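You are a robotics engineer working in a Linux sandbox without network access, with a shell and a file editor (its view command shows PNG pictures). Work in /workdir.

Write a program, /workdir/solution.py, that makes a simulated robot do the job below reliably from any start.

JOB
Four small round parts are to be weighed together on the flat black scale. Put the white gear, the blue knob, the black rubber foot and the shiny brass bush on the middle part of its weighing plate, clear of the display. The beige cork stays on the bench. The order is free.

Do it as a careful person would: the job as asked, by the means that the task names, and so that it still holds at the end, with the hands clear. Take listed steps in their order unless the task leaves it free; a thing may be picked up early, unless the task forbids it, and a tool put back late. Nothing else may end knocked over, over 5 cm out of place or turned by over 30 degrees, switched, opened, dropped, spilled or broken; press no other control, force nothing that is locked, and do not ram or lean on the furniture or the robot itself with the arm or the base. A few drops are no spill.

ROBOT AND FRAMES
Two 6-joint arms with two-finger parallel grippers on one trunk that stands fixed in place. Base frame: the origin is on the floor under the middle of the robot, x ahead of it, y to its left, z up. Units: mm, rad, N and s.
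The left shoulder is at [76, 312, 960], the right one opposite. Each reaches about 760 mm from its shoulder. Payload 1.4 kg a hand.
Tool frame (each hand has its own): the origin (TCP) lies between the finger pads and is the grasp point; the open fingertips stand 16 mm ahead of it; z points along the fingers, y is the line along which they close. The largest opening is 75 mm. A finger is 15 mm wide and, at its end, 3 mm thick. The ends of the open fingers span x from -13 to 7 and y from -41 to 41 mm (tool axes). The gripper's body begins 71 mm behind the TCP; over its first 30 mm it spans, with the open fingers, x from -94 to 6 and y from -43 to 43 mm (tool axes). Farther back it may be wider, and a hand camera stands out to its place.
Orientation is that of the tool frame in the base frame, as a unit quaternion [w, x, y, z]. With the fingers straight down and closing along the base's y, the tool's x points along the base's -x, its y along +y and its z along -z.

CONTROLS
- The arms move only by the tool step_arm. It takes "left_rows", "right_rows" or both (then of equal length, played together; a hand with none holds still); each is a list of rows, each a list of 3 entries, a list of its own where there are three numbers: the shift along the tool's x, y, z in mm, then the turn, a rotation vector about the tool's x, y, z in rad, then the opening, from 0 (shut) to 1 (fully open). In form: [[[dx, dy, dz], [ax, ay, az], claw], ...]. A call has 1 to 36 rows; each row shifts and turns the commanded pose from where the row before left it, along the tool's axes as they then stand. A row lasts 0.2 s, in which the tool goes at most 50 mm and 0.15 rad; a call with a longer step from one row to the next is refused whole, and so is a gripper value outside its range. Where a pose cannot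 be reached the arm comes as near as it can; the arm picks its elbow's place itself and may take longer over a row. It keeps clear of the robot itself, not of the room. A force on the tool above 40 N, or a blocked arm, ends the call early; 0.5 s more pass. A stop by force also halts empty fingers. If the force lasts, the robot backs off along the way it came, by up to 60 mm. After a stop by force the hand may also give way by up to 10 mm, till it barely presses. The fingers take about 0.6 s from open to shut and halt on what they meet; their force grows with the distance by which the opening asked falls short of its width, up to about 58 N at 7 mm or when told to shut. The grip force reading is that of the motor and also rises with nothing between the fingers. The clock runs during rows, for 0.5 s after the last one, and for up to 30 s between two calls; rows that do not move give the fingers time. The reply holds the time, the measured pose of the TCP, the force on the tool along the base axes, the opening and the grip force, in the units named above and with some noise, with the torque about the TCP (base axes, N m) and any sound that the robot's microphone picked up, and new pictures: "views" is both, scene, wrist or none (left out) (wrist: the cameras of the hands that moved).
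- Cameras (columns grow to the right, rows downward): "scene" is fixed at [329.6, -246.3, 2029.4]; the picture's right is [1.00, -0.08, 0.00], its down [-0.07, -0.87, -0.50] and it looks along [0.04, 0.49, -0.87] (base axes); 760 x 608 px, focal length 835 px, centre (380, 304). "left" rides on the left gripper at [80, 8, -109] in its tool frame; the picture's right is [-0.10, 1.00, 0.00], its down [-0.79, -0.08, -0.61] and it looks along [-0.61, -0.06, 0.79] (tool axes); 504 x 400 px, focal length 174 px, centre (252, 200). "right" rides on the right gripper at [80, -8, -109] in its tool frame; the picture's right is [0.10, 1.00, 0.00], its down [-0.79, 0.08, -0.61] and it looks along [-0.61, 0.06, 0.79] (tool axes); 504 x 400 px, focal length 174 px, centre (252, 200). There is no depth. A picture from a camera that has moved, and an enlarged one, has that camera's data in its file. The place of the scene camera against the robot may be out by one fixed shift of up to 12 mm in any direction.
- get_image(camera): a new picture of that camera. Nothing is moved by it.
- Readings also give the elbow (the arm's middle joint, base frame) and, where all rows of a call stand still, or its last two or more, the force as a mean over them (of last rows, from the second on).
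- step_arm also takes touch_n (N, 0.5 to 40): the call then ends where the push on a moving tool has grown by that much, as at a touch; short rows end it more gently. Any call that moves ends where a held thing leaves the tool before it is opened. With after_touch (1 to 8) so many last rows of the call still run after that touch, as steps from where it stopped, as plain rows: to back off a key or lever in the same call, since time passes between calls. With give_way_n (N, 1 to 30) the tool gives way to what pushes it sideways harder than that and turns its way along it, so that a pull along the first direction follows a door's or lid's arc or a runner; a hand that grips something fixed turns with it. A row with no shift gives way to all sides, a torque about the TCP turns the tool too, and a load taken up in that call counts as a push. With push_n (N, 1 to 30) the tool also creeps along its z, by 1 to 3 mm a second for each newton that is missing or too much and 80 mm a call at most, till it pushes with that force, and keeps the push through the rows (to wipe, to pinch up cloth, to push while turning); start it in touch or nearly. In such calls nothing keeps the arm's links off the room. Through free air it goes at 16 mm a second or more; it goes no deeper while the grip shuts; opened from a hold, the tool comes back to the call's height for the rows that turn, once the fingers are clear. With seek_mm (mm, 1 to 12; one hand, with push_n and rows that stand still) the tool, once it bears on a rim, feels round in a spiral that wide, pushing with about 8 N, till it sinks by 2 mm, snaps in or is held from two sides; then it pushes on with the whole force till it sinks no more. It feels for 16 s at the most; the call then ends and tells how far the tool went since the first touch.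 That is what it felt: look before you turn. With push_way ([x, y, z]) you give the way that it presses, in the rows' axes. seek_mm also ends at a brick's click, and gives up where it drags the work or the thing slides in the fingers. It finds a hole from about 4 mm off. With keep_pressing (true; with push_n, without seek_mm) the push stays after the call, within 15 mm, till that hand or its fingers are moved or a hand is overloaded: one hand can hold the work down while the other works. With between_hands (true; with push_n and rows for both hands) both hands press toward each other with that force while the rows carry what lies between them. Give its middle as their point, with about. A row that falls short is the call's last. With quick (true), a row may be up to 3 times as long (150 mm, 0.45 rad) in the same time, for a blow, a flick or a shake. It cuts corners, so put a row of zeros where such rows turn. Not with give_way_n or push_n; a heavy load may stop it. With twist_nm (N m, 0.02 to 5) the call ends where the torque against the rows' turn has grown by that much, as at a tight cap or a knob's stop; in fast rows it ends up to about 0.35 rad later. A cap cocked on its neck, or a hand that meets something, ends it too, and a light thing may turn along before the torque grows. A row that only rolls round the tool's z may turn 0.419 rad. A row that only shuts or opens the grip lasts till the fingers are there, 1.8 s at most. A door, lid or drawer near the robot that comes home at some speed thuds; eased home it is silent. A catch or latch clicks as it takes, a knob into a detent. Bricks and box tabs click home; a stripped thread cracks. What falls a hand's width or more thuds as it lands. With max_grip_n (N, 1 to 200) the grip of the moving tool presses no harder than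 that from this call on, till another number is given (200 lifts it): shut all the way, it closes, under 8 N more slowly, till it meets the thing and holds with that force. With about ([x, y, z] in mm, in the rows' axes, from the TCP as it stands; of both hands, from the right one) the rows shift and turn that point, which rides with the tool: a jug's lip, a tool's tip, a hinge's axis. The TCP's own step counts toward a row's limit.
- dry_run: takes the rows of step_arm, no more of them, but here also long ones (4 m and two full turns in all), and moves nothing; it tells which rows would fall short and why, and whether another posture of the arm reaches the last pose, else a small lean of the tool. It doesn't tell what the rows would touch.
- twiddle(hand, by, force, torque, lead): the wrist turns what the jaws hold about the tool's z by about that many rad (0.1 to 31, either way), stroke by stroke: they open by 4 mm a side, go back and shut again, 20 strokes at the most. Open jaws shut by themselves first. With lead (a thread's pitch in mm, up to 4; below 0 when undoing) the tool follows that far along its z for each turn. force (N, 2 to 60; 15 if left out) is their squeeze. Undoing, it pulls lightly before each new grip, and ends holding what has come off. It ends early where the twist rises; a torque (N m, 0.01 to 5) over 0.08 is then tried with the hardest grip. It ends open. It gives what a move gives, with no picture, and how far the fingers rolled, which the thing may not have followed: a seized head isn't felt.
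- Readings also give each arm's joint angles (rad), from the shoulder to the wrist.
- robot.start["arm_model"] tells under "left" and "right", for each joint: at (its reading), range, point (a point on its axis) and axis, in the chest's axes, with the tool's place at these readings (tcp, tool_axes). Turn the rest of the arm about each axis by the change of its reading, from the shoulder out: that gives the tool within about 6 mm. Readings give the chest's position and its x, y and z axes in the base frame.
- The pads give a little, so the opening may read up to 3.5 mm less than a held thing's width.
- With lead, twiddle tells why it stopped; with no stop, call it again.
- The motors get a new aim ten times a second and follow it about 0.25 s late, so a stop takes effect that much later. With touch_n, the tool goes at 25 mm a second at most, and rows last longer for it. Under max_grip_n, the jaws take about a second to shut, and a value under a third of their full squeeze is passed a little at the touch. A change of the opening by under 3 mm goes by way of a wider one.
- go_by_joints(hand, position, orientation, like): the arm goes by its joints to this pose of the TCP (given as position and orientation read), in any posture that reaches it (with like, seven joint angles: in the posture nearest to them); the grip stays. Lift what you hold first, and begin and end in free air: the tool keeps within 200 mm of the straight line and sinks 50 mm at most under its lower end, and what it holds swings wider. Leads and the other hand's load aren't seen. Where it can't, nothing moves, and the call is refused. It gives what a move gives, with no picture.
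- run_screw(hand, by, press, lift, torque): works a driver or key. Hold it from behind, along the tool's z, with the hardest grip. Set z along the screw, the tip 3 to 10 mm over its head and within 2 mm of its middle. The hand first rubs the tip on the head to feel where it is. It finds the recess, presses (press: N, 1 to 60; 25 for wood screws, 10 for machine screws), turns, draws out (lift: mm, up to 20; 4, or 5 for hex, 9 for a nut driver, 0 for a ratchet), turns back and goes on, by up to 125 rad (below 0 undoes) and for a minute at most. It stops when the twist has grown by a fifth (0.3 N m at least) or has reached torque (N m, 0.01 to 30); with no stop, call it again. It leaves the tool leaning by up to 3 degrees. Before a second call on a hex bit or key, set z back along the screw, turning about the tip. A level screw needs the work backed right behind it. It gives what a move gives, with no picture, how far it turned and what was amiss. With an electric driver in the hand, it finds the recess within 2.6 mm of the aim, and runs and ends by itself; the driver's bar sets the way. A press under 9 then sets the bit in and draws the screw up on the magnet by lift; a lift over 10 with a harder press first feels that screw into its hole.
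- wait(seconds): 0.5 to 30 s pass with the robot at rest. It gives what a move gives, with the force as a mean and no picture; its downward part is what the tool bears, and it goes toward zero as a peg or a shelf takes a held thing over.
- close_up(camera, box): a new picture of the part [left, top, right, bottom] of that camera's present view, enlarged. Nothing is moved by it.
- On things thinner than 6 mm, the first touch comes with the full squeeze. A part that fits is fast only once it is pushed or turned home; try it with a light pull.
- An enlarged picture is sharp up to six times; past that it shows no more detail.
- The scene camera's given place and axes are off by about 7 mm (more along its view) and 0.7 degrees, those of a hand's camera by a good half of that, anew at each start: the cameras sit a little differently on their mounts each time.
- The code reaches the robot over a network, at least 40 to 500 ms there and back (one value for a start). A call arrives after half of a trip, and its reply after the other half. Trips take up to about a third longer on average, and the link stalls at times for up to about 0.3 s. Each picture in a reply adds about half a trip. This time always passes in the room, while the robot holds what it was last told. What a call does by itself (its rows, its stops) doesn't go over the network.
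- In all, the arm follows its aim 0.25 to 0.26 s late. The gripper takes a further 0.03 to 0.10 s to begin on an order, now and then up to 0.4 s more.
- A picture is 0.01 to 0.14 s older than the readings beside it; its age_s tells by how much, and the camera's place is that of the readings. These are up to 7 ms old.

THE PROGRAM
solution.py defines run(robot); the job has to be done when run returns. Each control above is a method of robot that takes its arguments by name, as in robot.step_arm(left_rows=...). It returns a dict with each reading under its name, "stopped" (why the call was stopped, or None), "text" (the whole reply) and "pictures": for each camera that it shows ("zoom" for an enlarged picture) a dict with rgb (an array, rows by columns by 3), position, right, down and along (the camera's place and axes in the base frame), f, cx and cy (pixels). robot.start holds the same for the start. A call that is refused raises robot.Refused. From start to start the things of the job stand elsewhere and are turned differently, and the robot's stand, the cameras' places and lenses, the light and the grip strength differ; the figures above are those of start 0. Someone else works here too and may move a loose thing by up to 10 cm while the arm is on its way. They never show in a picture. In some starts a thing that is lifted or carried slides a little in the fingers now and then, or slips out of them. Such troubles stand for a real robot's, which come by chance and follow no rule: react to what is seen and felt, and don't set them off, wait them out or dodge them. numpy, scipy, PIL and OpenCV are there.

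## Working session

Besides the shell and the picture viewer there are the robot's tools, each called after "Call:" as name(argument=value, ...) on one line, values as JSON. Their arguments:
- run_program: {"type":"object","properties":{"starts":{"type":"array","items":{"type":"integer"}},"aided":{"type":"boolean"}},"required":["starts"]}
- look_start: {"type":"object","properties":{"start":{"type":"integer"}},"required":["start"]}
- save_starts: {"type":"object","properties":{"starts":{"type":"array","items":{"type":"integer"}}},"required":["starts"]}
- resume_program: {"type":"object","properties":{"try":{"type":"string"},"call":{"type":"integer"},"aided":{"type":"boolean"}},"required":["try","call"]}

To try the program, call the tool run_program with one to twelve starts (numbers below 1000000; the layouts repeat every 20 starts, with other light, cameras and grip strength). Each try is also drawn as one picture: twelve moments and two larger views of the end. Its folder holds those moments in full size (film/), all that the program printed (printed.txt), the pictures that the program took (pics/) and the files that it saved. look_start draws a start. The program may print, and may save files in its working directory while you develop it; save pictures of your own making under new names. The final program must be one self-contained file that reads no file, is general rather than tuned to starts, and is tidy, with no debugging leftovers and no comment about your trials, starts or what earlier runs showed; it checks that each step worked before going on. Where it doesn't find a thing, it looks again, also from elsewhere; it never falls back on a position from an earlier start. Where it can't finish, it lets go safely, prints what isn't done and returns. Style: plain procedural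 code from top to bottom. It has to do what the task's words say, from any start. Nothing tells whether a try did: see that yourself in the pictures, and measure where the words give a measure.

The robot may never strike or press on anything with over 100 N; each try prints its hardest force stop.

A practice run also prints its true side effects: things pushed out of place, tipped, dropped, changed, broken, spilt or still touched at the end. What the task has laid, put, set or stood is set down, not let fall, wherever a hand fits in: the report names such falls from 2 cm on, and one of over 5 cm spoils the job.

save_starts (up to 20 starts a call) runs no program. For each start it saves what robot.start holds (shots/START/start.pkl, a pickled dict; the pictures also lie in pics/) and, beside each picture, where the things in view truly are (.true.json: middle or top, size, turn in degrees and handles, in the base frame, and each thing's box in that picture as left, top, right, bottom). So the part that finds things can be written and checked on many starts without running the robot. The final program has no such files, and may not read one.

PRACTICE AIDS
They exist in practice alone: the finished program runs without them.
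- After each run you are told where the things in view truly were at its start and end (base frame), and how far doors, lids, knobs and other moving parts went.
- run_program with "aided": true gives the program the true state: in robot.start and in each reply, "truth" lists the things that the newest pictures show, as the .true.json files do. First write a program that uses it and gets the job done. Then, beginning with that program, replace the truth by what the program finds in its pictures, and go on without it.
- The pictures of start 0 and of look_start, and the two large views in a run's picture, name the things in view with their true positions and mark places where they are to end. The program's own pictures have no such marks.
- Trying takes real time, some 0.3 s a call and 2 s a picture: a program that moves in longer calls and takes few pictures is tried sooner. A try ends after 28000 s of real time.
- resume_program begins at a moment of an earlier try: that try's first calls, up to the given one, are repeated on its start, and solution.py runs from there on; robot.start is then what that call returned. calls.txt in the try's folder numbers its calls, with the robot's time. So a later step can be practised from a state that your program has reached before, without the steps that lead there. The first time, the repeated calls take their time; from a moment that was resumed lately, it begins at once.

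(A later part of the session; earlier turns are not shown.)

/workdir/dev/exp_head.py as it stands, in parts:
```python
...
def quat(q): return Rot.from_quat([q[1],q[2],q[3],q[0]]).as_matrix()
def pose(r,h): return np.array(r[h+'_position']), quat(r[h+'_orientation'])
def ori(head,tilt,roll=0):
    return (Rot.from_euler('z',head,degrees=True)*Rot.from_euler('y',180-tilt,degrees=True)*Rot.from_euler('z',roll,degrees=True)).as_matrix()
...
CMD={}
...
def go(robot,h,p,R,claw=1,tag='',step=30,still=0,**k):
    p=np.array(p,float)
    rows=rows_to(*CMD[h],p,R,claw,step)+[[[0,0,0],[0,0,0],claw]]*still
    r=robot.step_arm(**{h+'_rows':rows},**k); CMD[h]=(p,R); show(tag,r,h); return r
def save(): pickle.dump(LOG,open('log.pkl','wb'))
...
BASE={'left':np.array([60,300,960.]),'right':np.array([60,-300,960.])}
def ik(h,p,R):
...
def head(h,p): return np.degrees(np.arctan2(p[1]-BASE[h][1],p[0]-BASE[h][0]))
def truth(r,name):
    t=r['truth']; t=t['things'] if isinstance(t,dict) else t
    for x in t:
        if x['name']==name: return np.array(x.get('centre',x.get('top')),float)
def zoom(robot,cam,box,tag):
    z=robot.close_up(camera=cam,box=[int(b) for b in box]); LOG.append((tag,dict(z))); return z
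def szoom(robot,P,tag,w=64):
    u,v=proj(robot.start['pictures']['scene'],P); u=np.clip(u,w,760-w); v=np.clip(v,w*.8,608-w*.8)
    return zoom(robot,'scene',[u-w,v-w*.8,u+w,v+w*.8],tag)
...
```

```bash
cd /workdir; d=$(ls -d runs/*|tail -1); head -18 $d/printed.txt | cut -c1-400; cat > dev/mont.py <<'EOF'
import sys,cv2,numpy as np
def mont(ims,cols,w,out,labels=None):
    t=[]
    for k,im in enumerate(ims):
        im=cv2.resize(im,(w,int(w*0.8)),interpolation=cv2.INTER_AREA)
        if labels: cv2.putText(im,labels[k],(3,14),0,0.45,(0,255,0),1)
        t.append(im)
    while len(t)%cols: t.append(np.zeros_like(t[0]))
    cv2.imwrite(out,np.vstack([np.hstack(t[i:i+cols]) for i in range(0,len(t),cols)]))
if __name__=='__main__':
    fs=sys.argv[3:]
    mont([cv2.imread(f) for f in fs],int(sys.argv[1]),int(sys.argv[2]),'/workdir/dev/v.png',[f.split('/')[-1][:-4] for f in fs])
EOF
python3 dev/mont.py 7 270 $d/pics/*zoom.png
```

```text
move p [ 396.7  327.9 1031.3] e [-3.3 -2.1  1.3] dq [-1. -9.  3.  9.] F [-5.4, -0.1, -3.8] w 74.8  
nylon gear p [ 404.8  331.2 1001.7] e [-1.4 -2.   5.7] dq [ -3. -19.   1.   3.] F [2.8, -0.7, 3.3] w 74.8  
nylon gear p [436.  333.3 960.9] e [-0.  -2.7  4.9] dq [ -5. -11.  -4.   7.] F [-4.0, -0.4, 0.7] w 74.8  
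push p [436.8 334.2 937. ] e [  0.8  -1.8 -19. ] dq [ -3.   1.  76. -87.] F [0.7, 0.2, 4.5] w 74.8  
z+4 p [436.7 334.2 937.2] e [ 0.7 -1.8 -3.8] dq [ -3.  -5.  22. -28.] F [-0.7, -0.5, 2.3] w 74.8  
z+4 p [436.1 334.  937.5] e [ 0.1 -2.  -7.5] dq [ -3.  -3.  36. -40.] F [-4.3, -0.8, -2.2] w 74.8  
shut p [435.2 334.7 938.1] e [-0.8 -1.3 -6.9] dq [ -3.  -3.  33. -33.] F [-1.5, -0.4, 0.4] w 32.0  
21.4
lift p [425.3 333.2 955.9] e [ -0.8  -1.9 -14.1] dq [ -3.  11.  41. -39.] F [-1.2, -0.5, -3.8] w 32.0  
push p [426.8 334.2 937.8] e [  0.7  -0.9 -32.2] dq [  -3.    6.  121. -137.] F [3.2, -0.7, 4.3] w 32.0  
open p [426.8 333.8 937.7] e [ 0.7 -1.3 -0.1] dq [ -3.  -4.   6. -11.] F [0.1, -0.6, 1.6] w 52.7  
back p [405.9 332.1 985.3] e [ -0.3  -1.1 -10.7] dq [ -3.  11.  27. -23.] F [1.4, -1.2, -2.3] w 52.7  
rubber foot p [497.7 154.1 992.3] e [-4.4  1.5 -4.7] dq [  1. -15.  39. -17.] F [-8.0, 3.6, -3.0] w 74.5  
rubber foot p [526.2 143.6 951.9] e [-4.3  0.4 -5.1] dq [ -1. -11.  34. -16.] F [-6.4, 2.2, -2.2] w 74.5  
push p [530.3 142.4 937.7] e [ -0.2  -0.8 -19.3] dq [ -1.  -6.  88. -95.] F [2.0, 0.0, 4.7] w 74.4  
z+4 p [530.2 142.1 937.9] e [-0.3 -1.1 -3.8] dq [ -1.  -9.  32. -36.] F [-0.5, 1.1, 1.9] w 74.5  
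z+4 p [530.1 142.2 938.1] e [-0.4 -1.  -7.6] dq [ -1.  -8.  46. -49.] F [-2.1, 1.1, 0.6] w 74.5  
shut p [529.8 142.  938. ] e [-0.7 -1.2 -7.7] dq [ -3.  -6.  43. -44.] F [-2.4, -0.4, -0.6] w 27.3  
```

View /workdir/dev/v.png

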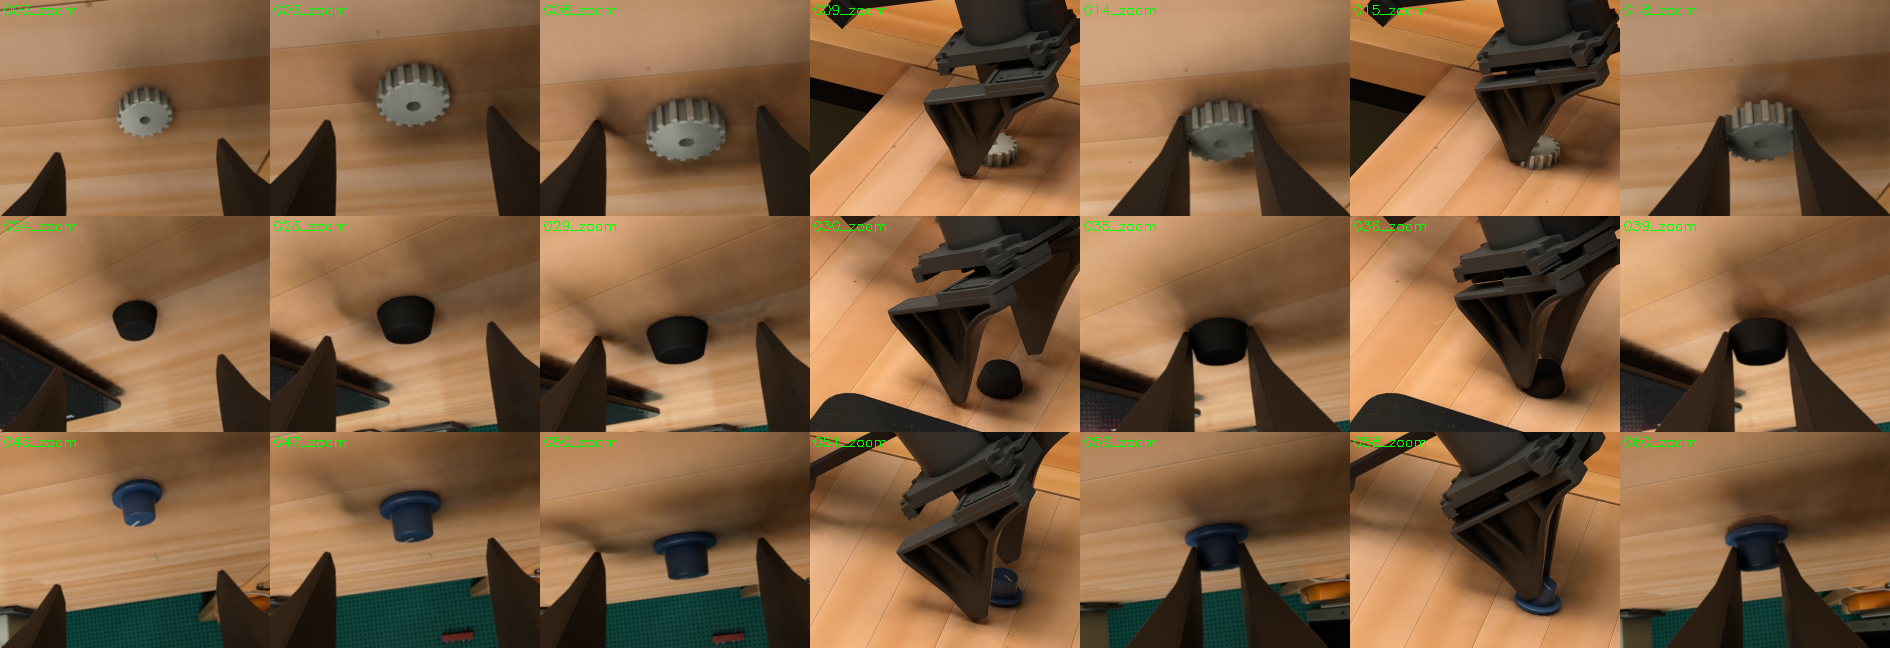

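Call:
save_starts(starts=[20,21,22,23,24,25,26,27,28,29,30,31,32,33,34,35,36,37,38,39])

```text
shots/20: start.pkl, pics/000_scene.true.json, pics/000_right.true.json, pics/000_left.true.json
shots/21: start.pkl, pics/000_scene.true.json, pics/000_right.true.json, pics/000_left.true.json
shots/22: start.pkl, pics/000_scene.true.json, pics/000_right.true.json, pics/000_left.true.json
shots/23: start.pkl, pics/000_scene.true.json, pics/000_right.true.json, pics/000_left.true.json
shots/24: start.pkl, pics/000_scene.true.json, pics/000_right.true.json, pics/000_left.true.json
shots/25: start.pkl, pics/000_scene.true.json, pics/000_right.true.json, pics/000_left.true.json
shots/26: start.pkl, pics/000_scene.true.json, pics/000_right.true.json, pics/000_left.true.json
shots/27: start.pkl, pics/000_scene.true.json, pics/000_right.true.json, pics/000_left.true.json
shots/28: start.pkl, pics/000_scene.true.json, pics/000_right.true.json, pics/000_left.true.json
shots/29: start.pkl, pics/000_scene.true.json, pics/000_right.true.json, pics/000_left.true.json
shots/30: start.pkl, pics/000_scene.true.json, pics/000_right.true.json, pics/000_left.true.json
shots/31: start.pkl, pics/000_scene.true.json, pics/000_right.true.json, pics/000_left.true.json
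shots/32: start.pkl, pics/000_scene.true.json, pics/000_right.true.json, pics/000_left.true.json
shots/33: start.pkl, pics/000_scene.true.json, pics/000_right.true.json, pics/000_left.true.json
shots/34: start.pkl, pics/000_scene.true.json, pics/000_right.true.json, pics/000_left.true.json
shots/35: start.pkl, pics/000_scene.true.json, pics/000_right.true.json, pics/000_left.true.json
shots/36: start.pkl, pics/000_scene.true.json, pics/000_right.true.json, pics/000_left.true.json
shots/37: start.pkl, pics/000_scene.true.json, pics/000_right.true.json, pics/000_left.true.json
shots/38: start.pkl, pics/000_scene.true.json, pics/000_right.true.json, pics/000_left.true.json
shots/39: start.pkl, pics/000_scene.true.json, pics/000_right.true.json, pics/000_left.true.json
```

Call:
save_starts(starts=[40,41,42,43,44,45,46,47,48,49,50,51,52,53,54,55,56,57,58,59])

```text
shots/40: start.pkl, pics/000_scene.true.json, pics/000_right.true.json, pics/000_left.true.json
shots/41: start.pkl, pics/000_scene.true.json, pics/000_right.true.json, pics/000_left.true.json
shots/42: start.pkl, pics/000_scene.true.json, pics/000_right.true.json, pics/000_left.true.json
shots/43: start.pkl, pics/000_scene.true.json, pics/000_right.true.json, pics/000_left.true.json
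shots/44: start.pkl, pics/000_scene.true.json, pics/000_right.true.json, pics/000_left.true.json
shots/45: start.pkl, pics/000_scene.true.json, pics/000_right.true.json, pics/000_left.true.json
shots/46: start.pkl, pics/000_scene.true.json, pics/000_right.true.json, pics/000_left.true.json
shots/47: start.pkl, pics/000_scene.true.json, pics/000_right.true.json, pics/000_left.true.json
shots/48: start.pkl, pics/000_scene.true.json, pics/000_right.true.json, pics/000_left.true.json
shots/49: start.pkl, pics/000_scene.true.json, pics/000_right.true.json, pics/000_left.true.json
shots/50: start.pkl, pics/000_scene.true.json, pics/000_right.true.json, pics/000_left.true.json
shots/51: start.pkl, pics/000_scene.true.json, pics/000_right.true.json, pics/000_left.true.json
shots/52: start.pkl, pics/000_scene.true.json, pics/000_right.true.json, pics/000_left.true.json
shots/53: start.pkl, pics/000_scene.true.json, pics/000_right.true.json, pics/000_left.true.json
shots/54: start.pkl, pics/000_scene.true.json, pics/000_right.true.json, pics/000_left.true.json
shots/55: start.pkl, pics/000_scene.true.json, pics/000_right.true.json, pics/000_left.true.json
shots/56: start.pkl, pics/000_scene.true.json, pics/000_right.true.json, pics/000_left.true.json
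shots/57: start.pkl, pics/000_scene.true.json, pics/000_right.true.json, pics/000_left.true.json
shots/58: start.pkl, pics/000_scene.true.json, pics/000_right.true.json, pics/000_left.true.json
shots/59: start.pkl, pics/000_scene.true.json, pics/000_right.true.json, pics/000_left.true.json
```

Call:
save_starts(starts=[60,61,62,63,64,65,66,67,68,69,70,71,72,73,74,75,76,77,78,79])

```text
shots/60: start.pkl, pics/000_scene.true.json, pics/000_right.true.json, pics/000_left.true.json
shots/61: start.pkl, pics/000_scene.true.json, pics/000_right.true.json, pics/000_left.true.json
shots/62: start.pkl, pics/000_scene.true.json, pics/000_right.true.json, pics/000_left.true.json
shots/63: start.pkl, pics/000_scene.true.json, pics/000_right.true.json, pics/000_left.true.json
shots/64: start.pkl, pics/000_scene.true.json, pics/000_right.true.json, pics/000_left.true.json
shots/65: start.pkl, pics/000_scene.true.json, pics/000_right.true.json, pics/000_left.true.json
shots/66: start.pkl, pics/000_scene.true.json, pics/000_right.true.json, pics/000_left.true.json
shots/67: start.pkl, pics/000_scene.true.json, pics/000_right.true.json, pics/000_left.true.json
shots/68: start.pkl, pics/000_scene.true.json, pics/000_right.true.json, pics/000_left.true.json
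shots/69: start.pkl, pics/000_scene.true.json, pics/000_right.true.json, pics/000_left.true.json
shots/70: start.pkl, pics/000_scene.true.json, pics/000_right.true.json, pics/000_left.true.json
shots/71: start.pkl, pics/000_scene.true.json, pics/000_right.true.json, pics/000_left.true.json
shots/72: start.pkl, pics/000_scene.true.json, pics/000_right.true.json, pics/000_left.true.json
shots/73: start.pkl, pics/000_scene.true.json, pics/000_right.true.json, pics/000_left.true.json
shots/74: start.pkl, pics/000_scene.true.json, pics/000_right.true.json, pics/000_left.true.json
shots/75: start.pkl, pics/000_scene.true.json, pics/000_right.true.json, pics/000_left.true.json
shots/76: start.pkl, pics/000_scene.true.json, pics/000_right.true.json, pics/000_left.true.json
shots/77: start.pkl, pics/000_scene.true.json, pics/000_right.true.json, pics/000_left.true.json
shots/78: start.pkl, pics/000_scene.true.json, pics/000_right.true.json, pics/000_left.true.json
shots/79: start.pkl, pics/000_scene.true.json, pics/000_right.true.json, pics/000_left.true.json
```

```bash
cd /workdir; cat > dev/data.py <<'EOF'
import pickle,json,numpy as np,os
NAMES={'nylon gear':'gear','brass bush':'bush','control knob':'knob','rubber foot':'foot','cork stopper':'cork','bench scale pan':'pan'}
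def load(i):
    s=pickle.load(open(f'/workdir/shots/{i}/start.pkl','rb'))
    t=json.load(open(f'/workdir/shots/{i}/pics/000_scene.true.json'))
    return s,{NAMES[x['name']]:x for x in t['things'] if x['name'] in NAMES}
def ids(): return sorted(int(d) for d in os.listdir('/workdir/shots'))
EOF
python3 -c "
import sys; sys.path.insert(0,'dev')
from data import *
import cv2
tiles=[]; errs=[]
for i in ids():
    s,t=load(i); c=s['pictures']['scene']; s0,t0=load(i%20)
    d=max(np.abs(np.array(t[k]['centre'])-t0[k]['centre']).max() for k in ('gear','bush','knob','foot') if k in t and k in t0)
    if d>0 or np.linalg.norm(c['position']-s0['pictures']['scene']['position'])>80: print(i,d,c['position'],s0['pictures']['scene']['position'],c['f'],s['left_position'])
    if 'bush' not in t: print('no bush',i); continue
    b=t['bush']['box']; u,v=(b[0]+b[2])/2,(b[1]+b[3])/2
    ray=c['along']+c['right']*(u-c['cx'])/c['f']+c['down']*(v-c['cy'])/c['f']
    P=c['position']+ray*(929-c['position'][2])/ray[2]; errs.append(np.linalg.norm(P-t['bush']['centre']))
    im=cv2.resize(cv2.getRectSubPix(c['rgb'],(40,40),(u,v)),(96,96),interpolation=cv2.INTER_CUBIC)
    cv2.putText(im,str(i),(0,10),0,0.4,(0,100,0),1); tiles.append(im)
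print(np.percentile(errs,[50,90,100]))
while len(tiles)%16: tiles.append(tiles[0]*0)
cv2.imwrite('dev/v.png',np.vstack([np.hstack(tiles[i:i+16]) for i in range(0,len(tiles),16)])[:,:,::-1])
" | tail -30
```

```text
50 0.0 [ 539.5 -163.7 1971. ] [ 687.4   79.8 1948.4] 835.2 [306.5, 301.8, 1031.2]
51 0.0 [ 308.5  -39.5 1926.1] [ 610.   106.3 1887.6] 644.6 [311.2, 299.1, 1033.0]
52 0.0 [ 463.5  -37.7 2076.8] [ 550.5 -179.3 2046.2] 835.2 [160.0, 541.2, 1032.1]
53 0.0 [ 761.4   65.5 2032.6] [ 280.9  609.7 2069.6] 835.2 [86.4, 553.7, 887.6]
54 0.0 [ 665.1 -183.1 1905.9] [ 543.6  297.  1893.3] 664.2 [304.8, 298.2, 887.4]
55 0.0 [ 776.  -631.6 1663.6] [ 769.5 -709.7 1567. ] 727.3 [221.1, 509.0, 1034.4]
56 0.0 [ 611.5  -81.7 2007.2] [ 734.6  -70.8 1978.9] 759.0 [308.7, 298.6, 1033.0]
57 0.0 [ 228.8  117.3 1961.9] [ 573.1   50.3 1985.2] 812.4 [184.0, 528.0, 980.8]
58 0.0 [ 468.6  -21.1 2041.8] [ 557.8  -60.8 2029.5] 835.2 [309.4, 300.6, 1033.0]
59 0.0 [ 566.5  -62.3 1963.4] [ 491.3 -130.1 1969.5] 681.2 [309.4, 299.5, 1033.2]
60 0.0 [ 423.9  266.6 2043.5] [ 329.6 -246.3 2029.4] 777.6 [245.6, 466.2, 1034.4]
61 0.0 [ 237.2 -198.2 1908.3] [ 452.6 -268.7 1908.6] 749.3 [306.2, 300.2, 1033.1]
63 0.0 [ 556.2  -75.6 1989.5] [ 334.5 -169.2 1981.4] 835.2 [306.4, 299.8, 1032.7]
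64 0.0 [ 661.4  103.2 2042.6] [ 485.7   60.6 2072.1] 660.0 [160.0, 542.0, 1033.5]
65 0.0 [ 698.8   61.6 2060.5] [ 419.  228. 2075.] 827.6 [160.6, 541.0, 1032.2]
66 0.0 [ 395.   -68.2 2047.9] [ 549.4   46.1 2037.3] 835.2 [163.8, 541.3, 1033.1]
67 0.0 [ 678.5 -226.3 1911.4] [ 327.2  -89.8 1964.5] 835.2 [305.9, 297.8, 1032.2]
68 0.0 [ 739.4   31.6 1885.6] [ 540.6  -27.8 1936. ] 784.3 [306.1, 300.0, 1032.5]
69 0.0 [ 794.8  -86.5 1888.3] [ 759.9 -169.4 1897.5] 808.5 [305.4, 302.4, 1033.2]
70 0.0 [ 738.2 -161.  1927.8] [ 687.4   79.8 1948.4] 835.2 [306.4, 297.0, 1031.4]
71 0.0 [ 417.1 -173.4 1929. ] [ 610.   106.3 1887.6] 835.2 [311.1, 300.1, 1033.2]
72 0.0 [ 354.8  -55.9 2074.4] [ 550.5 -179.3 2046.2] 828.4 [159.6, 541.3, 1033.3]
73 0.0 [1272.9  121.3 1650.3] [ 280.9  609.7 2069.6] 835.2 [88.3, 554.1, 887.4]
74 0.0 [ 626.2 -108.2 1925.6] [ 543.6  297.  1893.3] 654.2 [305.4, 302.4, 887.2]
75 0.0 [ 311.   377.3 1960.4] [ 769.5 -709.7 1567. ] 712.1 [220.4, 509.8, 1034.6]
76 0.0 [ 661.2 -211.5 1977.8] [ 734.6  -70.8 1978.9] 782.6 [308.8, 299.9, 1033.0]
77 0.0 [ 138.5   72.7 1932.2] [ 573.1   50.3 1985.2] 677.6 [183.8, 528.2, 981.2]
78 0.0 [ 666.3   33.8 2007.9] [ 557.8  -60.8 2029.5] 698.3 [309.6, 300.8, 1032.8]
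79 0.0 [ 225.9 -187.  1938.7] [ 491.3 -130.1 1969.5] 619.0 [309.4, 297.9, 1033.3]
[13.45149778 25.04799304 34.69601536]
```

View /workdir/dev/v.png

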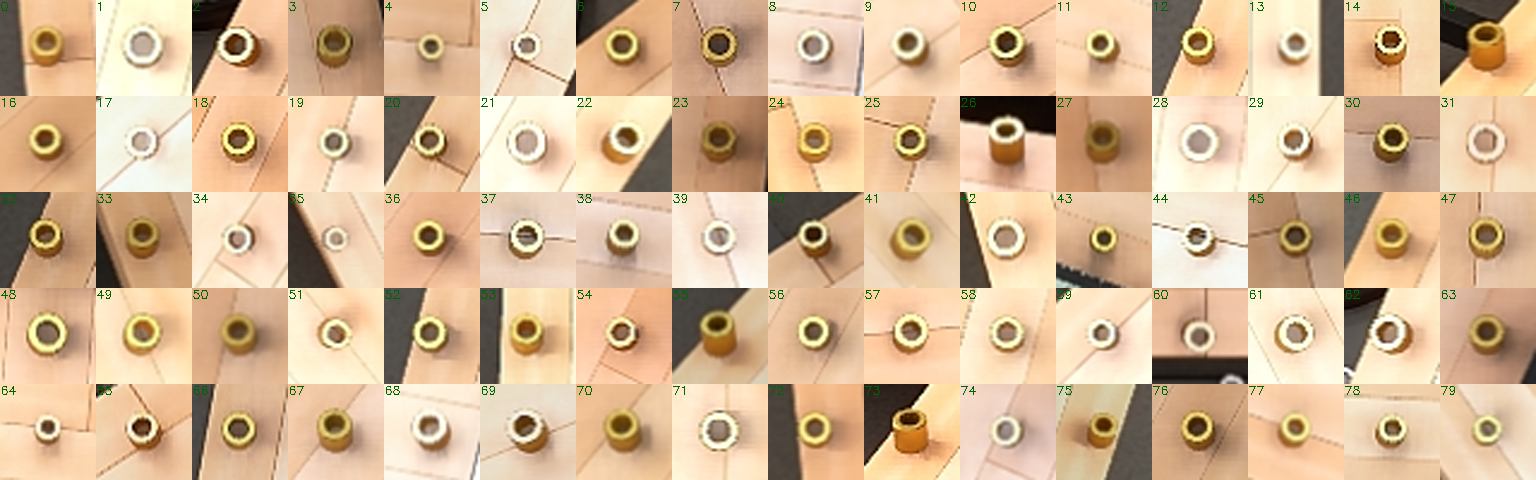

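```bash
cd /workdir; cat dev/exp_head.py > solution.py; cat >> solution.py <<'EOF'
import io,contextlib
def run(robot):
    with open('out.txt','w') as f, contextlib.redirect_stdout(f): main(robot)
def main(robot):
    h='left'
    CMD[h]=pose(robot.start,h)
    def rel(d,tag,**k): return go(robot,h,CMD[h][0]+d,CMD[h][1],tag=tag,**k)
    p=CMD[h][0]
    go(robot,h,[p[0],p[1],1020],CMD[h][1],tag='up')
    go(robot,h,[430,330,1030],ori(5,25),tag='move')
    for c in (1,0.5,0.2):
        rel([0,0,0],'claw',claw=c); zoom(robot,h,[182,130,322,241],'tips')
    P=truth(robot.start,'control knob'); a=head(h,P)
    er=np.array([np.cos(np.radians(a)),np.sin(np.radians(a)),0])
    for tilt in range(30,72):
        R=ori(a+3.5,tilt,-90) if (ori(a,tilt,-90)[:,0]@[-er[1],er[0],0])<0 else ori(a-3.5,tilt,-90)
        T=P+[0,0,12]+3*er-R@[-2,0,16]
        if ik(h,T+[0,0,15],R)[0]<513: break
    print(tilt,ik(h,T,R))
    go(robot,h,T+[0,0,60]-90*er,R,tag='turn',claw=0.02,max_grip_n=25)
    go(robot,h,T+[0,0,40]-25*er,R,tag='hover',claw=0.02,step=15,views='wrist')
    zoom(robot,h,[168,110,336,243],'knob')
    go(robot,h,T+[0,0,15],R,tag='hover',claw=0.02,step=10)
    zoom(robot,h,[168,110,336,243],'knob')
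    for i in range(9):
        r=rel([0,0,-3],'down',claw=0.02)
    zoom(robot,h,[168,110,336,243],'knob')
    szoom(robot,np.array(r['left_position'])+[-40,0,30],'z',80)
    D=np.hypot(*(P-BASE[h])[:2])-600
    for i in range(2):
        r=rel(-er*D/2,'drag',claw=0.02,step=8)
        zoom(robot,h,[168,110,336,243],'knob')
    szoom(robot,np.array(r['left_position'])+[-40,0,30],'z',80)
    rel([0,0,50],'up',claw=0.02,step=10)
    zoom(robot,h,[168,110,336,243],'knob')
    save()
EOF
```

```text
(no output)
```

Call:
run_program(starts=[14,16], aided=true)

```text
start 14: the program ran to its end; ended at 36 s after 31 calls; force stops 0; side effects: none; picture: runs/008_start14/film.png
truly, at the start (base frame, mm): nylon gear middle [558.0, 303.0, 926.0], turned 36.0 degrees; bench scale pan top [678.0, -10.0, 938.0], turned -90.0 degrees; brass bush middle [518.0, -100.0, 929.0], turned 148.0 degrees; control knob middle [820.0, 299.0, 929.0], turned 3.0 degrees; rubber foot middle [446.0, -19.0, 927.0], turned 123.0 degrees; bench scale tare button middle [574.0, -65.0, 939.0], slid to -0.0 (shut 0.0, open 2.0); cork stopper middle [700.0, -190.0, 931.0], turned -90.0 degrees
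truly, at the end (base frame, mm): nylon gear middle [529.0, 301.0, 926.0], turned 47.0 degrees; bench scale pan top [678.0, -10.0, 938.0], turned -90.0 degrees; brass bush middle [518.0, -100.0, 929.0], turned 148.0 degrees; control knob middle [820.0, 299.0, 929.0], turned 3.0 degrees; rubber foot middle [446.0, -19.0, 927.0], turned 123.0 degrees; bench scale middle [660.0, -10.0, 929.0], turned -90.0 degrees; bench scale tare button middle [574.0, -65.0, 939.0], slid to -0.0 (shut 0.0, open 2.0); cork stopper middle [700.0, -190.0, 931.0], turned -90.0 degrees
truly, parts that move: bench scale tare button slides from 0 (shut) to 2 (open) mm: -0 at the start, -0 to -0 on the way, -0 at the end

start 16: the program ran to its end; ended at 28 s after 31 calls; force stops 0; side effects: none; picture: runs/008_start16/film.png
truly, at the start (base frame, mm): nylon gear middle [620.0, 431.0, 926.0], turned -3.0 degrees; bench scale pan top [613.0, 130.0, 938.0], turned -90.0 degrees; brass bush middle [440.0, 39.0, 929.0], turned 69.0 degrees; control knob middle [782.0, 322.0, 929.0], turned 96.0 degrees; rubber foot middle [366.0, 338.0, 927.0], turned -57.0 degrees; bench scale tare button middle [509.0, 75.0, 939.0], slid to -0.0 (shut 0.0, open 2.0); bench scale middle [595.0, 130.0, 929.0], turned -90.0 degrees; printer start button middle [310.0, 646.0, 967.0], slid to -0.0 (shut 0.0, open 3.0); printer door middle [186.0, 643.0, 1170.0], turned to 0.0 degrees (shut 0.0, open 115.0); printer heater dial middle [50.0, 641.0, 956.0], turned to 0.0 degrees (shut 0.0, open 90.0)
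truly, at the end (base frame, mm): nylon gear middle [620.0, 431.0, 926.0], turned -3.0 degrees; bench scale pan top [613.0, 130.0, 938.0], turned -90.0 degrees; brass bush middle [440.0, 39.0, 929.0], turned 69.0 degrees; control knob middle [776.0, 321.0, 929.0], turned 96.0 degrees; rubber foot middle [366.0, 338.0, 927.0], turned -57.0 degrees; bench scale middle [595.0, 130.0, 929.0], turned -90.0 degrees; bench scale tare button middle [509.0, 75.0, 939.0], slid to -0.0 (shut 0.0, open 2.0); cork stopper middle [635.0, -50.0, 931.0], turned -90.0 degrees; computer mouse middle [882.0, 642.0, 939.0], turned -98.0 degrees
truly, parts that move: bench scale tare button slides from 0 (shut) to 2 (open) mm: -0 at the start, -0 to -0 on the way, -0 at the end; printer start button slides from 0 (shut) to 3 (open) mm: -0 at the start, -0 to -0 on the way, -0 at the end; printer door turns from 0 (shut) to 115 (open) degrees: 0 at the start, 0 to 0 on the way, 0 at the end; printer heater dial turns from 0 (shut) to 90 (open) degrees: 0 at the start, 0 to 0 on the way, 0 at the end
```

```bash
cd /workdir; for d in $(ls -d runs/*|tail -2); do cat $d/out.txt | cut -c1-300; done; python3 dev/mont.py 8 240 $(for d in $(ls -d runs/*|tail -2); do ls $d/pics/*zoom.png | tail -8; done)
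```

```text
up p [ 303.5  302.9 1017.7] e [ 0.4  2.6 -2.3] dq [ 8.  6.  2. -2.] F [-4.5, -1.1, -4.1] w 75.0  
move p [ 428.5  328.9 1030.1] e [-1.5 -1.1  0.1] dq [-3.  1. -3.  8.] F [-2.6, 0.7, -2.3] w 75.0  
claw p [ 429.1  329.4 1030.2] e [-0.9 -0.6  0.2] dq [-1.  1. -3.  8.] F [-1.7, -0.6, -0.8] w 75.0  
claw p [ 429.6  329.5 1030.2] e [-0.4 -0.5  0.2] dq [-1.  1. -1.  4.] F [-1.6, -1.0, 0.2] w 38.2  
claw p [ 429.7  329.6 1030.3] e [-0.3 -0.4  0.3] dq [-1.  1. -3.  4.] F [-3.4, -0.8, -2.0] w 15.3  
68 (np.float64(509.808639393831), array([ 0.05,  1.26,  0.56,  0.13, -1.57]))
turn p [ 716.5  299.5 1008.5] e [-1.8  3.3  1.5] dq [ 8. -6.  1. 13.] F [-6.5, 1.0, -0.2] w 1.8  
hover p [782.2 297.5 993.4] e [-1.1  1.4  6.4] dq [  4. -13.   4.  -1.] F [-12.4, 0.2, -1.3] w 1.8  
hover p [807.2 297.2 956. ] e [-1.1  1.1 -6. ] dq [  4.  19. -34.  38.] F [2.6, 0.4, 1.6] w 1.8  
down p [808.1 297.1 955.7] e [-0.2  1.  -3.3] dq [  2.  14. -24.  20.] F [5.1, 0.8, 0.5] w 1.8  
down p [808.4 296.9 956.8] e [0.1 0.8 0.8] dq [  2.  12. -32.  24.] F [3.4, 0.8, 1.0] w 1.8  
down p [807.2 296.7 949.1] e [-1.1  0.6 -3.9] dq [ 2. -1. 11. -3.] F [-9.2, -0.6, -1.1] w 1.8  
down p [806.9 296.6 946.8] e [-1.4  0.5 -3.2] dq [ 2. -5. 15. -2.] F [-11.3, -0.2, 0.1] w 1.8  
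down p [806.7 296.5 945.5] e [-1.6  0.4 -1.5] dq [  2. -12.  25.  -8.] F [2.7, 0.9, 0.1] w 1.8  
down p [806.1 296.8 943.3] e [-2.2  0.7 -0.7] dq [  2. -17.  35. -14.] F [4.5, 1.2, 0.0] w 1.8  
down p [806.5 296.7 943.1] e [-1.8  0.6  2.1] dq [  2. -15.  20.  -1.] F [-2.6, 0.0, 1.1] w 1.8  
down p [807.1 297.1 943.6] e [-1.2  1.   5.6] dq [  2. -17.  11.   4.] F [-10.7, -0.5, 0.9] w 1.8  
down p [807.2 296.8 944.4] e [-1.1  0.7  9.4] dq [  2. -18.   2.  12.] F [-4.2, 0.4, 1.2] w 1.8  
drag p [729.8 295.  929.2] e [ 1.5 -1.2 -5.8] dq [ -2.  15. -12.   9.] F [7.0, -0.4, -0.8] w 1.8  
drag p [649.  293.3 928.1] e [ 0.7 -3.  -6.9] dq [-7. 15. -5.  6.] F [5.8, -0.3, -1.7] w 1.8  
up p [646.8 293.7 973.9] e [ -1.5  -2.6 -11.1] dq [ -6.  14.  17. -15.] F [-0.5, -0.1, -3.0] w 1.8  
up p [ 309.9  299.1 1019. ] e [ 1.3  0.1 -1. ] dq [-1.  9. -5.  1.] F [4.3, -0.7, 2.6] w 74.9  
move p [ 426.6  327.7 1030.9] e [-3.4 -2.3  0.9] dq [ -3. -10.   9.   6.] F [-5.0, -0.7, -2.6] w 74.9  
claw p [ 426.6  327.8 1031. ] e [-3.4 -2.2  1. ] dq [ -3. -11.   9.   6.] F [-3.1, -0.7, -2.2] w 74.9  
claw p [ 427.4  329.  1030. ] e [-2.6 -1.   0. ] dq [-1. -6.  6.  6.] F [-3.0, -0.7, -2.1] w 38.0  
claw p [ 428.3  329.2 1030.2] e [-1.7 -0.8  0.2] dq [-1. -6.  6.  3.] F [-2.6, -0.4, -1.6] w 15.0  
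56 (np.float64(506.9837696912825), array([ 0.09,  1.14,  0.62,  0.41, -1.57]))
turn p [ 681.   317.4 1012.1] e [-1.   1.3  2.2] dq [ 3. -4. -4. 10.] F [-6.1, 0.6, -1.8] w 2.0  
hover p [745.8 318.9 994.9] e [-1.2  0.8  5. ] dq [  3. -15.  15. -11.] F [-13.2, -1.0, -2.0] w 2.0  
hover p [775.7 320.  993.5] e [ 3.7  1.1 28.6] dq [  1. -34.  10. -44.] F [-13.8, -0.7, -1.2] w 2.1  
down p [771.8 319.3 973.2] e [-0.2  0.4 11.3] dq [  1. -15.  -5.   3.] F [2.9, 0.9, 1.9] w 2.0  
down p [774.1 319.9 970. ] e [ 2.1  1.  11.1] dq [  1.  -5. -14.  -8.] F [5.9, 0.6, 2.4] w 2.0  
down p [776.9 320.  969.7] e [ 4.9  1.1 13.8] dq [  1.  -6.  -6. -35.] F [3.9, -1.0, 2.4] w 1.9  
down p [778.3 320.3 969.8] e [ 6.3  1.4 16.9] dq [  1.  -4. -16. -37.] F [9.7, 1.3, 2.5] w 1.9  
down p [780.1 320.1 969.2] e [ 8.1  1.2 19.3] dq [  1.  -4. -16. -47.] F [9.5, 1.6, 2.5] w 1.9  
down p [780.6 319.8 968.8] e [ 8.6  0.9 21.9] dq [  1.  -2. -28. -40.] F [8.7, 0.9, 3.6] w 1.8  
down p [780.6 319.9 968.7] e [ 8.6  1.  24.8] dq [  1.  -6. -25. -46.] F [9.9, 0.5, 4.1] w 1.8  
down p [781.7 320.  968.6] e [ 9.7  1.1 27.7] dq [  1. -11. -19. -57.] F [9.8, 1.7, 3.5] w 1.8  
down p [781.5 319.9 968.3] e [ 9.5  1.  30.4] dq [  1. -13. -18. -58.] F [10.1, 1.1, 3.4] w 1.8  
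drag p [720.8 316.9 950.4] e [10.  -0.1 12.5] dq [ -1.   9. -22. -42.] F [9.2, 0.2, 1.7] w 1.8  
drag p [659.7 314.5 949.6] e [10.  -0.7 11.7] dq [ -4.   8. -16. -47.] F [8.0, -0.3, 1.1] w 1.8  
up p [648.9 315.2 975.2] e [ -0.8   0.  -12.7] dq [ -0.  17.  12. -12.] F [0.2, 0.2, -3.0] w 2.0  
```

View /workdir/dev/v.png

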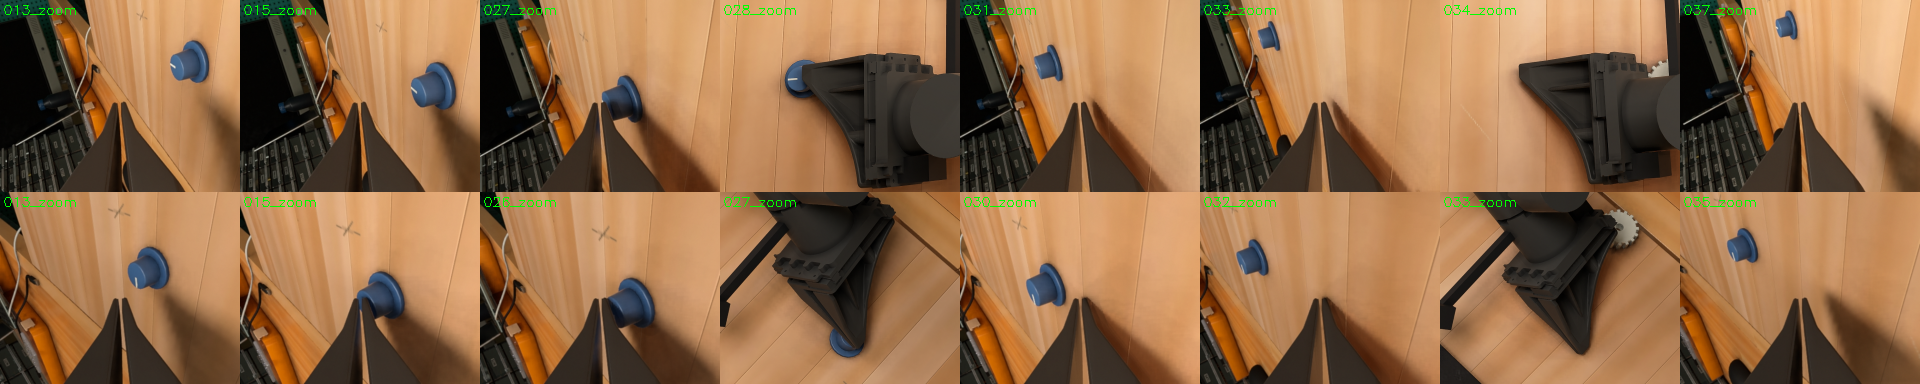

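```bash
cd /workdir; cat > dev/tips.py <<'EOF'
import pickle,numpy as np,cv2,sys
sys.path.insert(0,'dev')
from exp_head import quat
from mont import mont
np.set_printoptions(precision=2,suppress=True)
ims=[]
for d in ('runs/008_start14','runs/008_start16'):
    L=pickle.load(open(d+'/log.pkl','rb'))
    A=[]
    for k,(t,r) in enumerate(L):
        if t=='tips':
            q=L[k-1][1]; c=r['pictures']['zoom']; R=quat(q['left_orientation']); w=q['left_width']
            g=c['rgb'][:,:,0].astype(float)
            m=(g<0.5*(np.percentile(g,75)+np.percentile(g,3))).astype(np.uint8)
            n,lab,st,_=cv2.connectedComponentsWithStats(m)
            ax=np.array([R.T@c[a] for a in('right','down','along')])
            rays=[]
            im=c['rgb'][:,:,::-1].copy()
            for s in (-1,1):
                v=ax@(np.array([3,s*(w/2+1),16])-[80,8,-109]); u0=c['cx']+c['f']*v[0]/v[2]; v0=c['cy']+c['f']*v[1]/v[2]
                yy,xx=np.nonzero(m); ok=(abs(xx-u0)<30)&(abs(yy-v0)<60); yy=yy[ok];xx=xx[ok]
                top=yy<yy.min()+4; u=xx[top].mean(); vv=yy.min()
                ray=ax.T@[(u+.5-c['cx'])/c['f'],(vv-c['cy'])/c['f'],1]; ray/=np.hypot(ray[0],ray[2]); rays.append(ray)
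                cv2.circle(im,(int(u),int(vv)),2,(0,255,0),-1); cv2.circle(im,(int(u0),int(v0)),2,(0,0,255),-1)
            ims.append(im); A.append((w,rays[1][1]-rays[0][1])); print(w,rays)
    A=np.array(A); a,b=np.polyfit(A[:,1],A[:,0],1); print('dist',a,'2t',-b)
mont(ims,6,320,'dev/v.png')
L=pickle.load(open('runs/002_start15/log.pkl','rb'))
out=[]
for k,(t,r) in enumerate(L):
    if t=='zoom' and r['pictures']['zoom']['rgb'].shape[0]==608: print(k)
EOF
python3 dev/tips.py
```

```text
75.0 [array([-0.52, -0.31,  0.85]), array([-0.52,  0.21,  0.86])]
38.2 [array([-0.45, -0.15,  0.9 ]), array([-0.52,  0.08,  0.86])]
15.3 [array([-0.44, -0.13,  0.9 ]), array([-0.52,  0.01,  0.86])]
dist 147.39537489505594 2t 1.0249122246672253
74.9 [array([-0.53, -0.32,  0.85]), array([-0.53,  0.22,  0.85])]
38.0 [array([-0.53, -0.19,  0.85]), array([-0.53,  0.09,  0.85])]
15.0 [array([-0.53, -0.11,  0.85]), array([-0.53,  0.01,  0.85])]
dist 146.59711623899366 2t 3.3623983184205217
25
29
```

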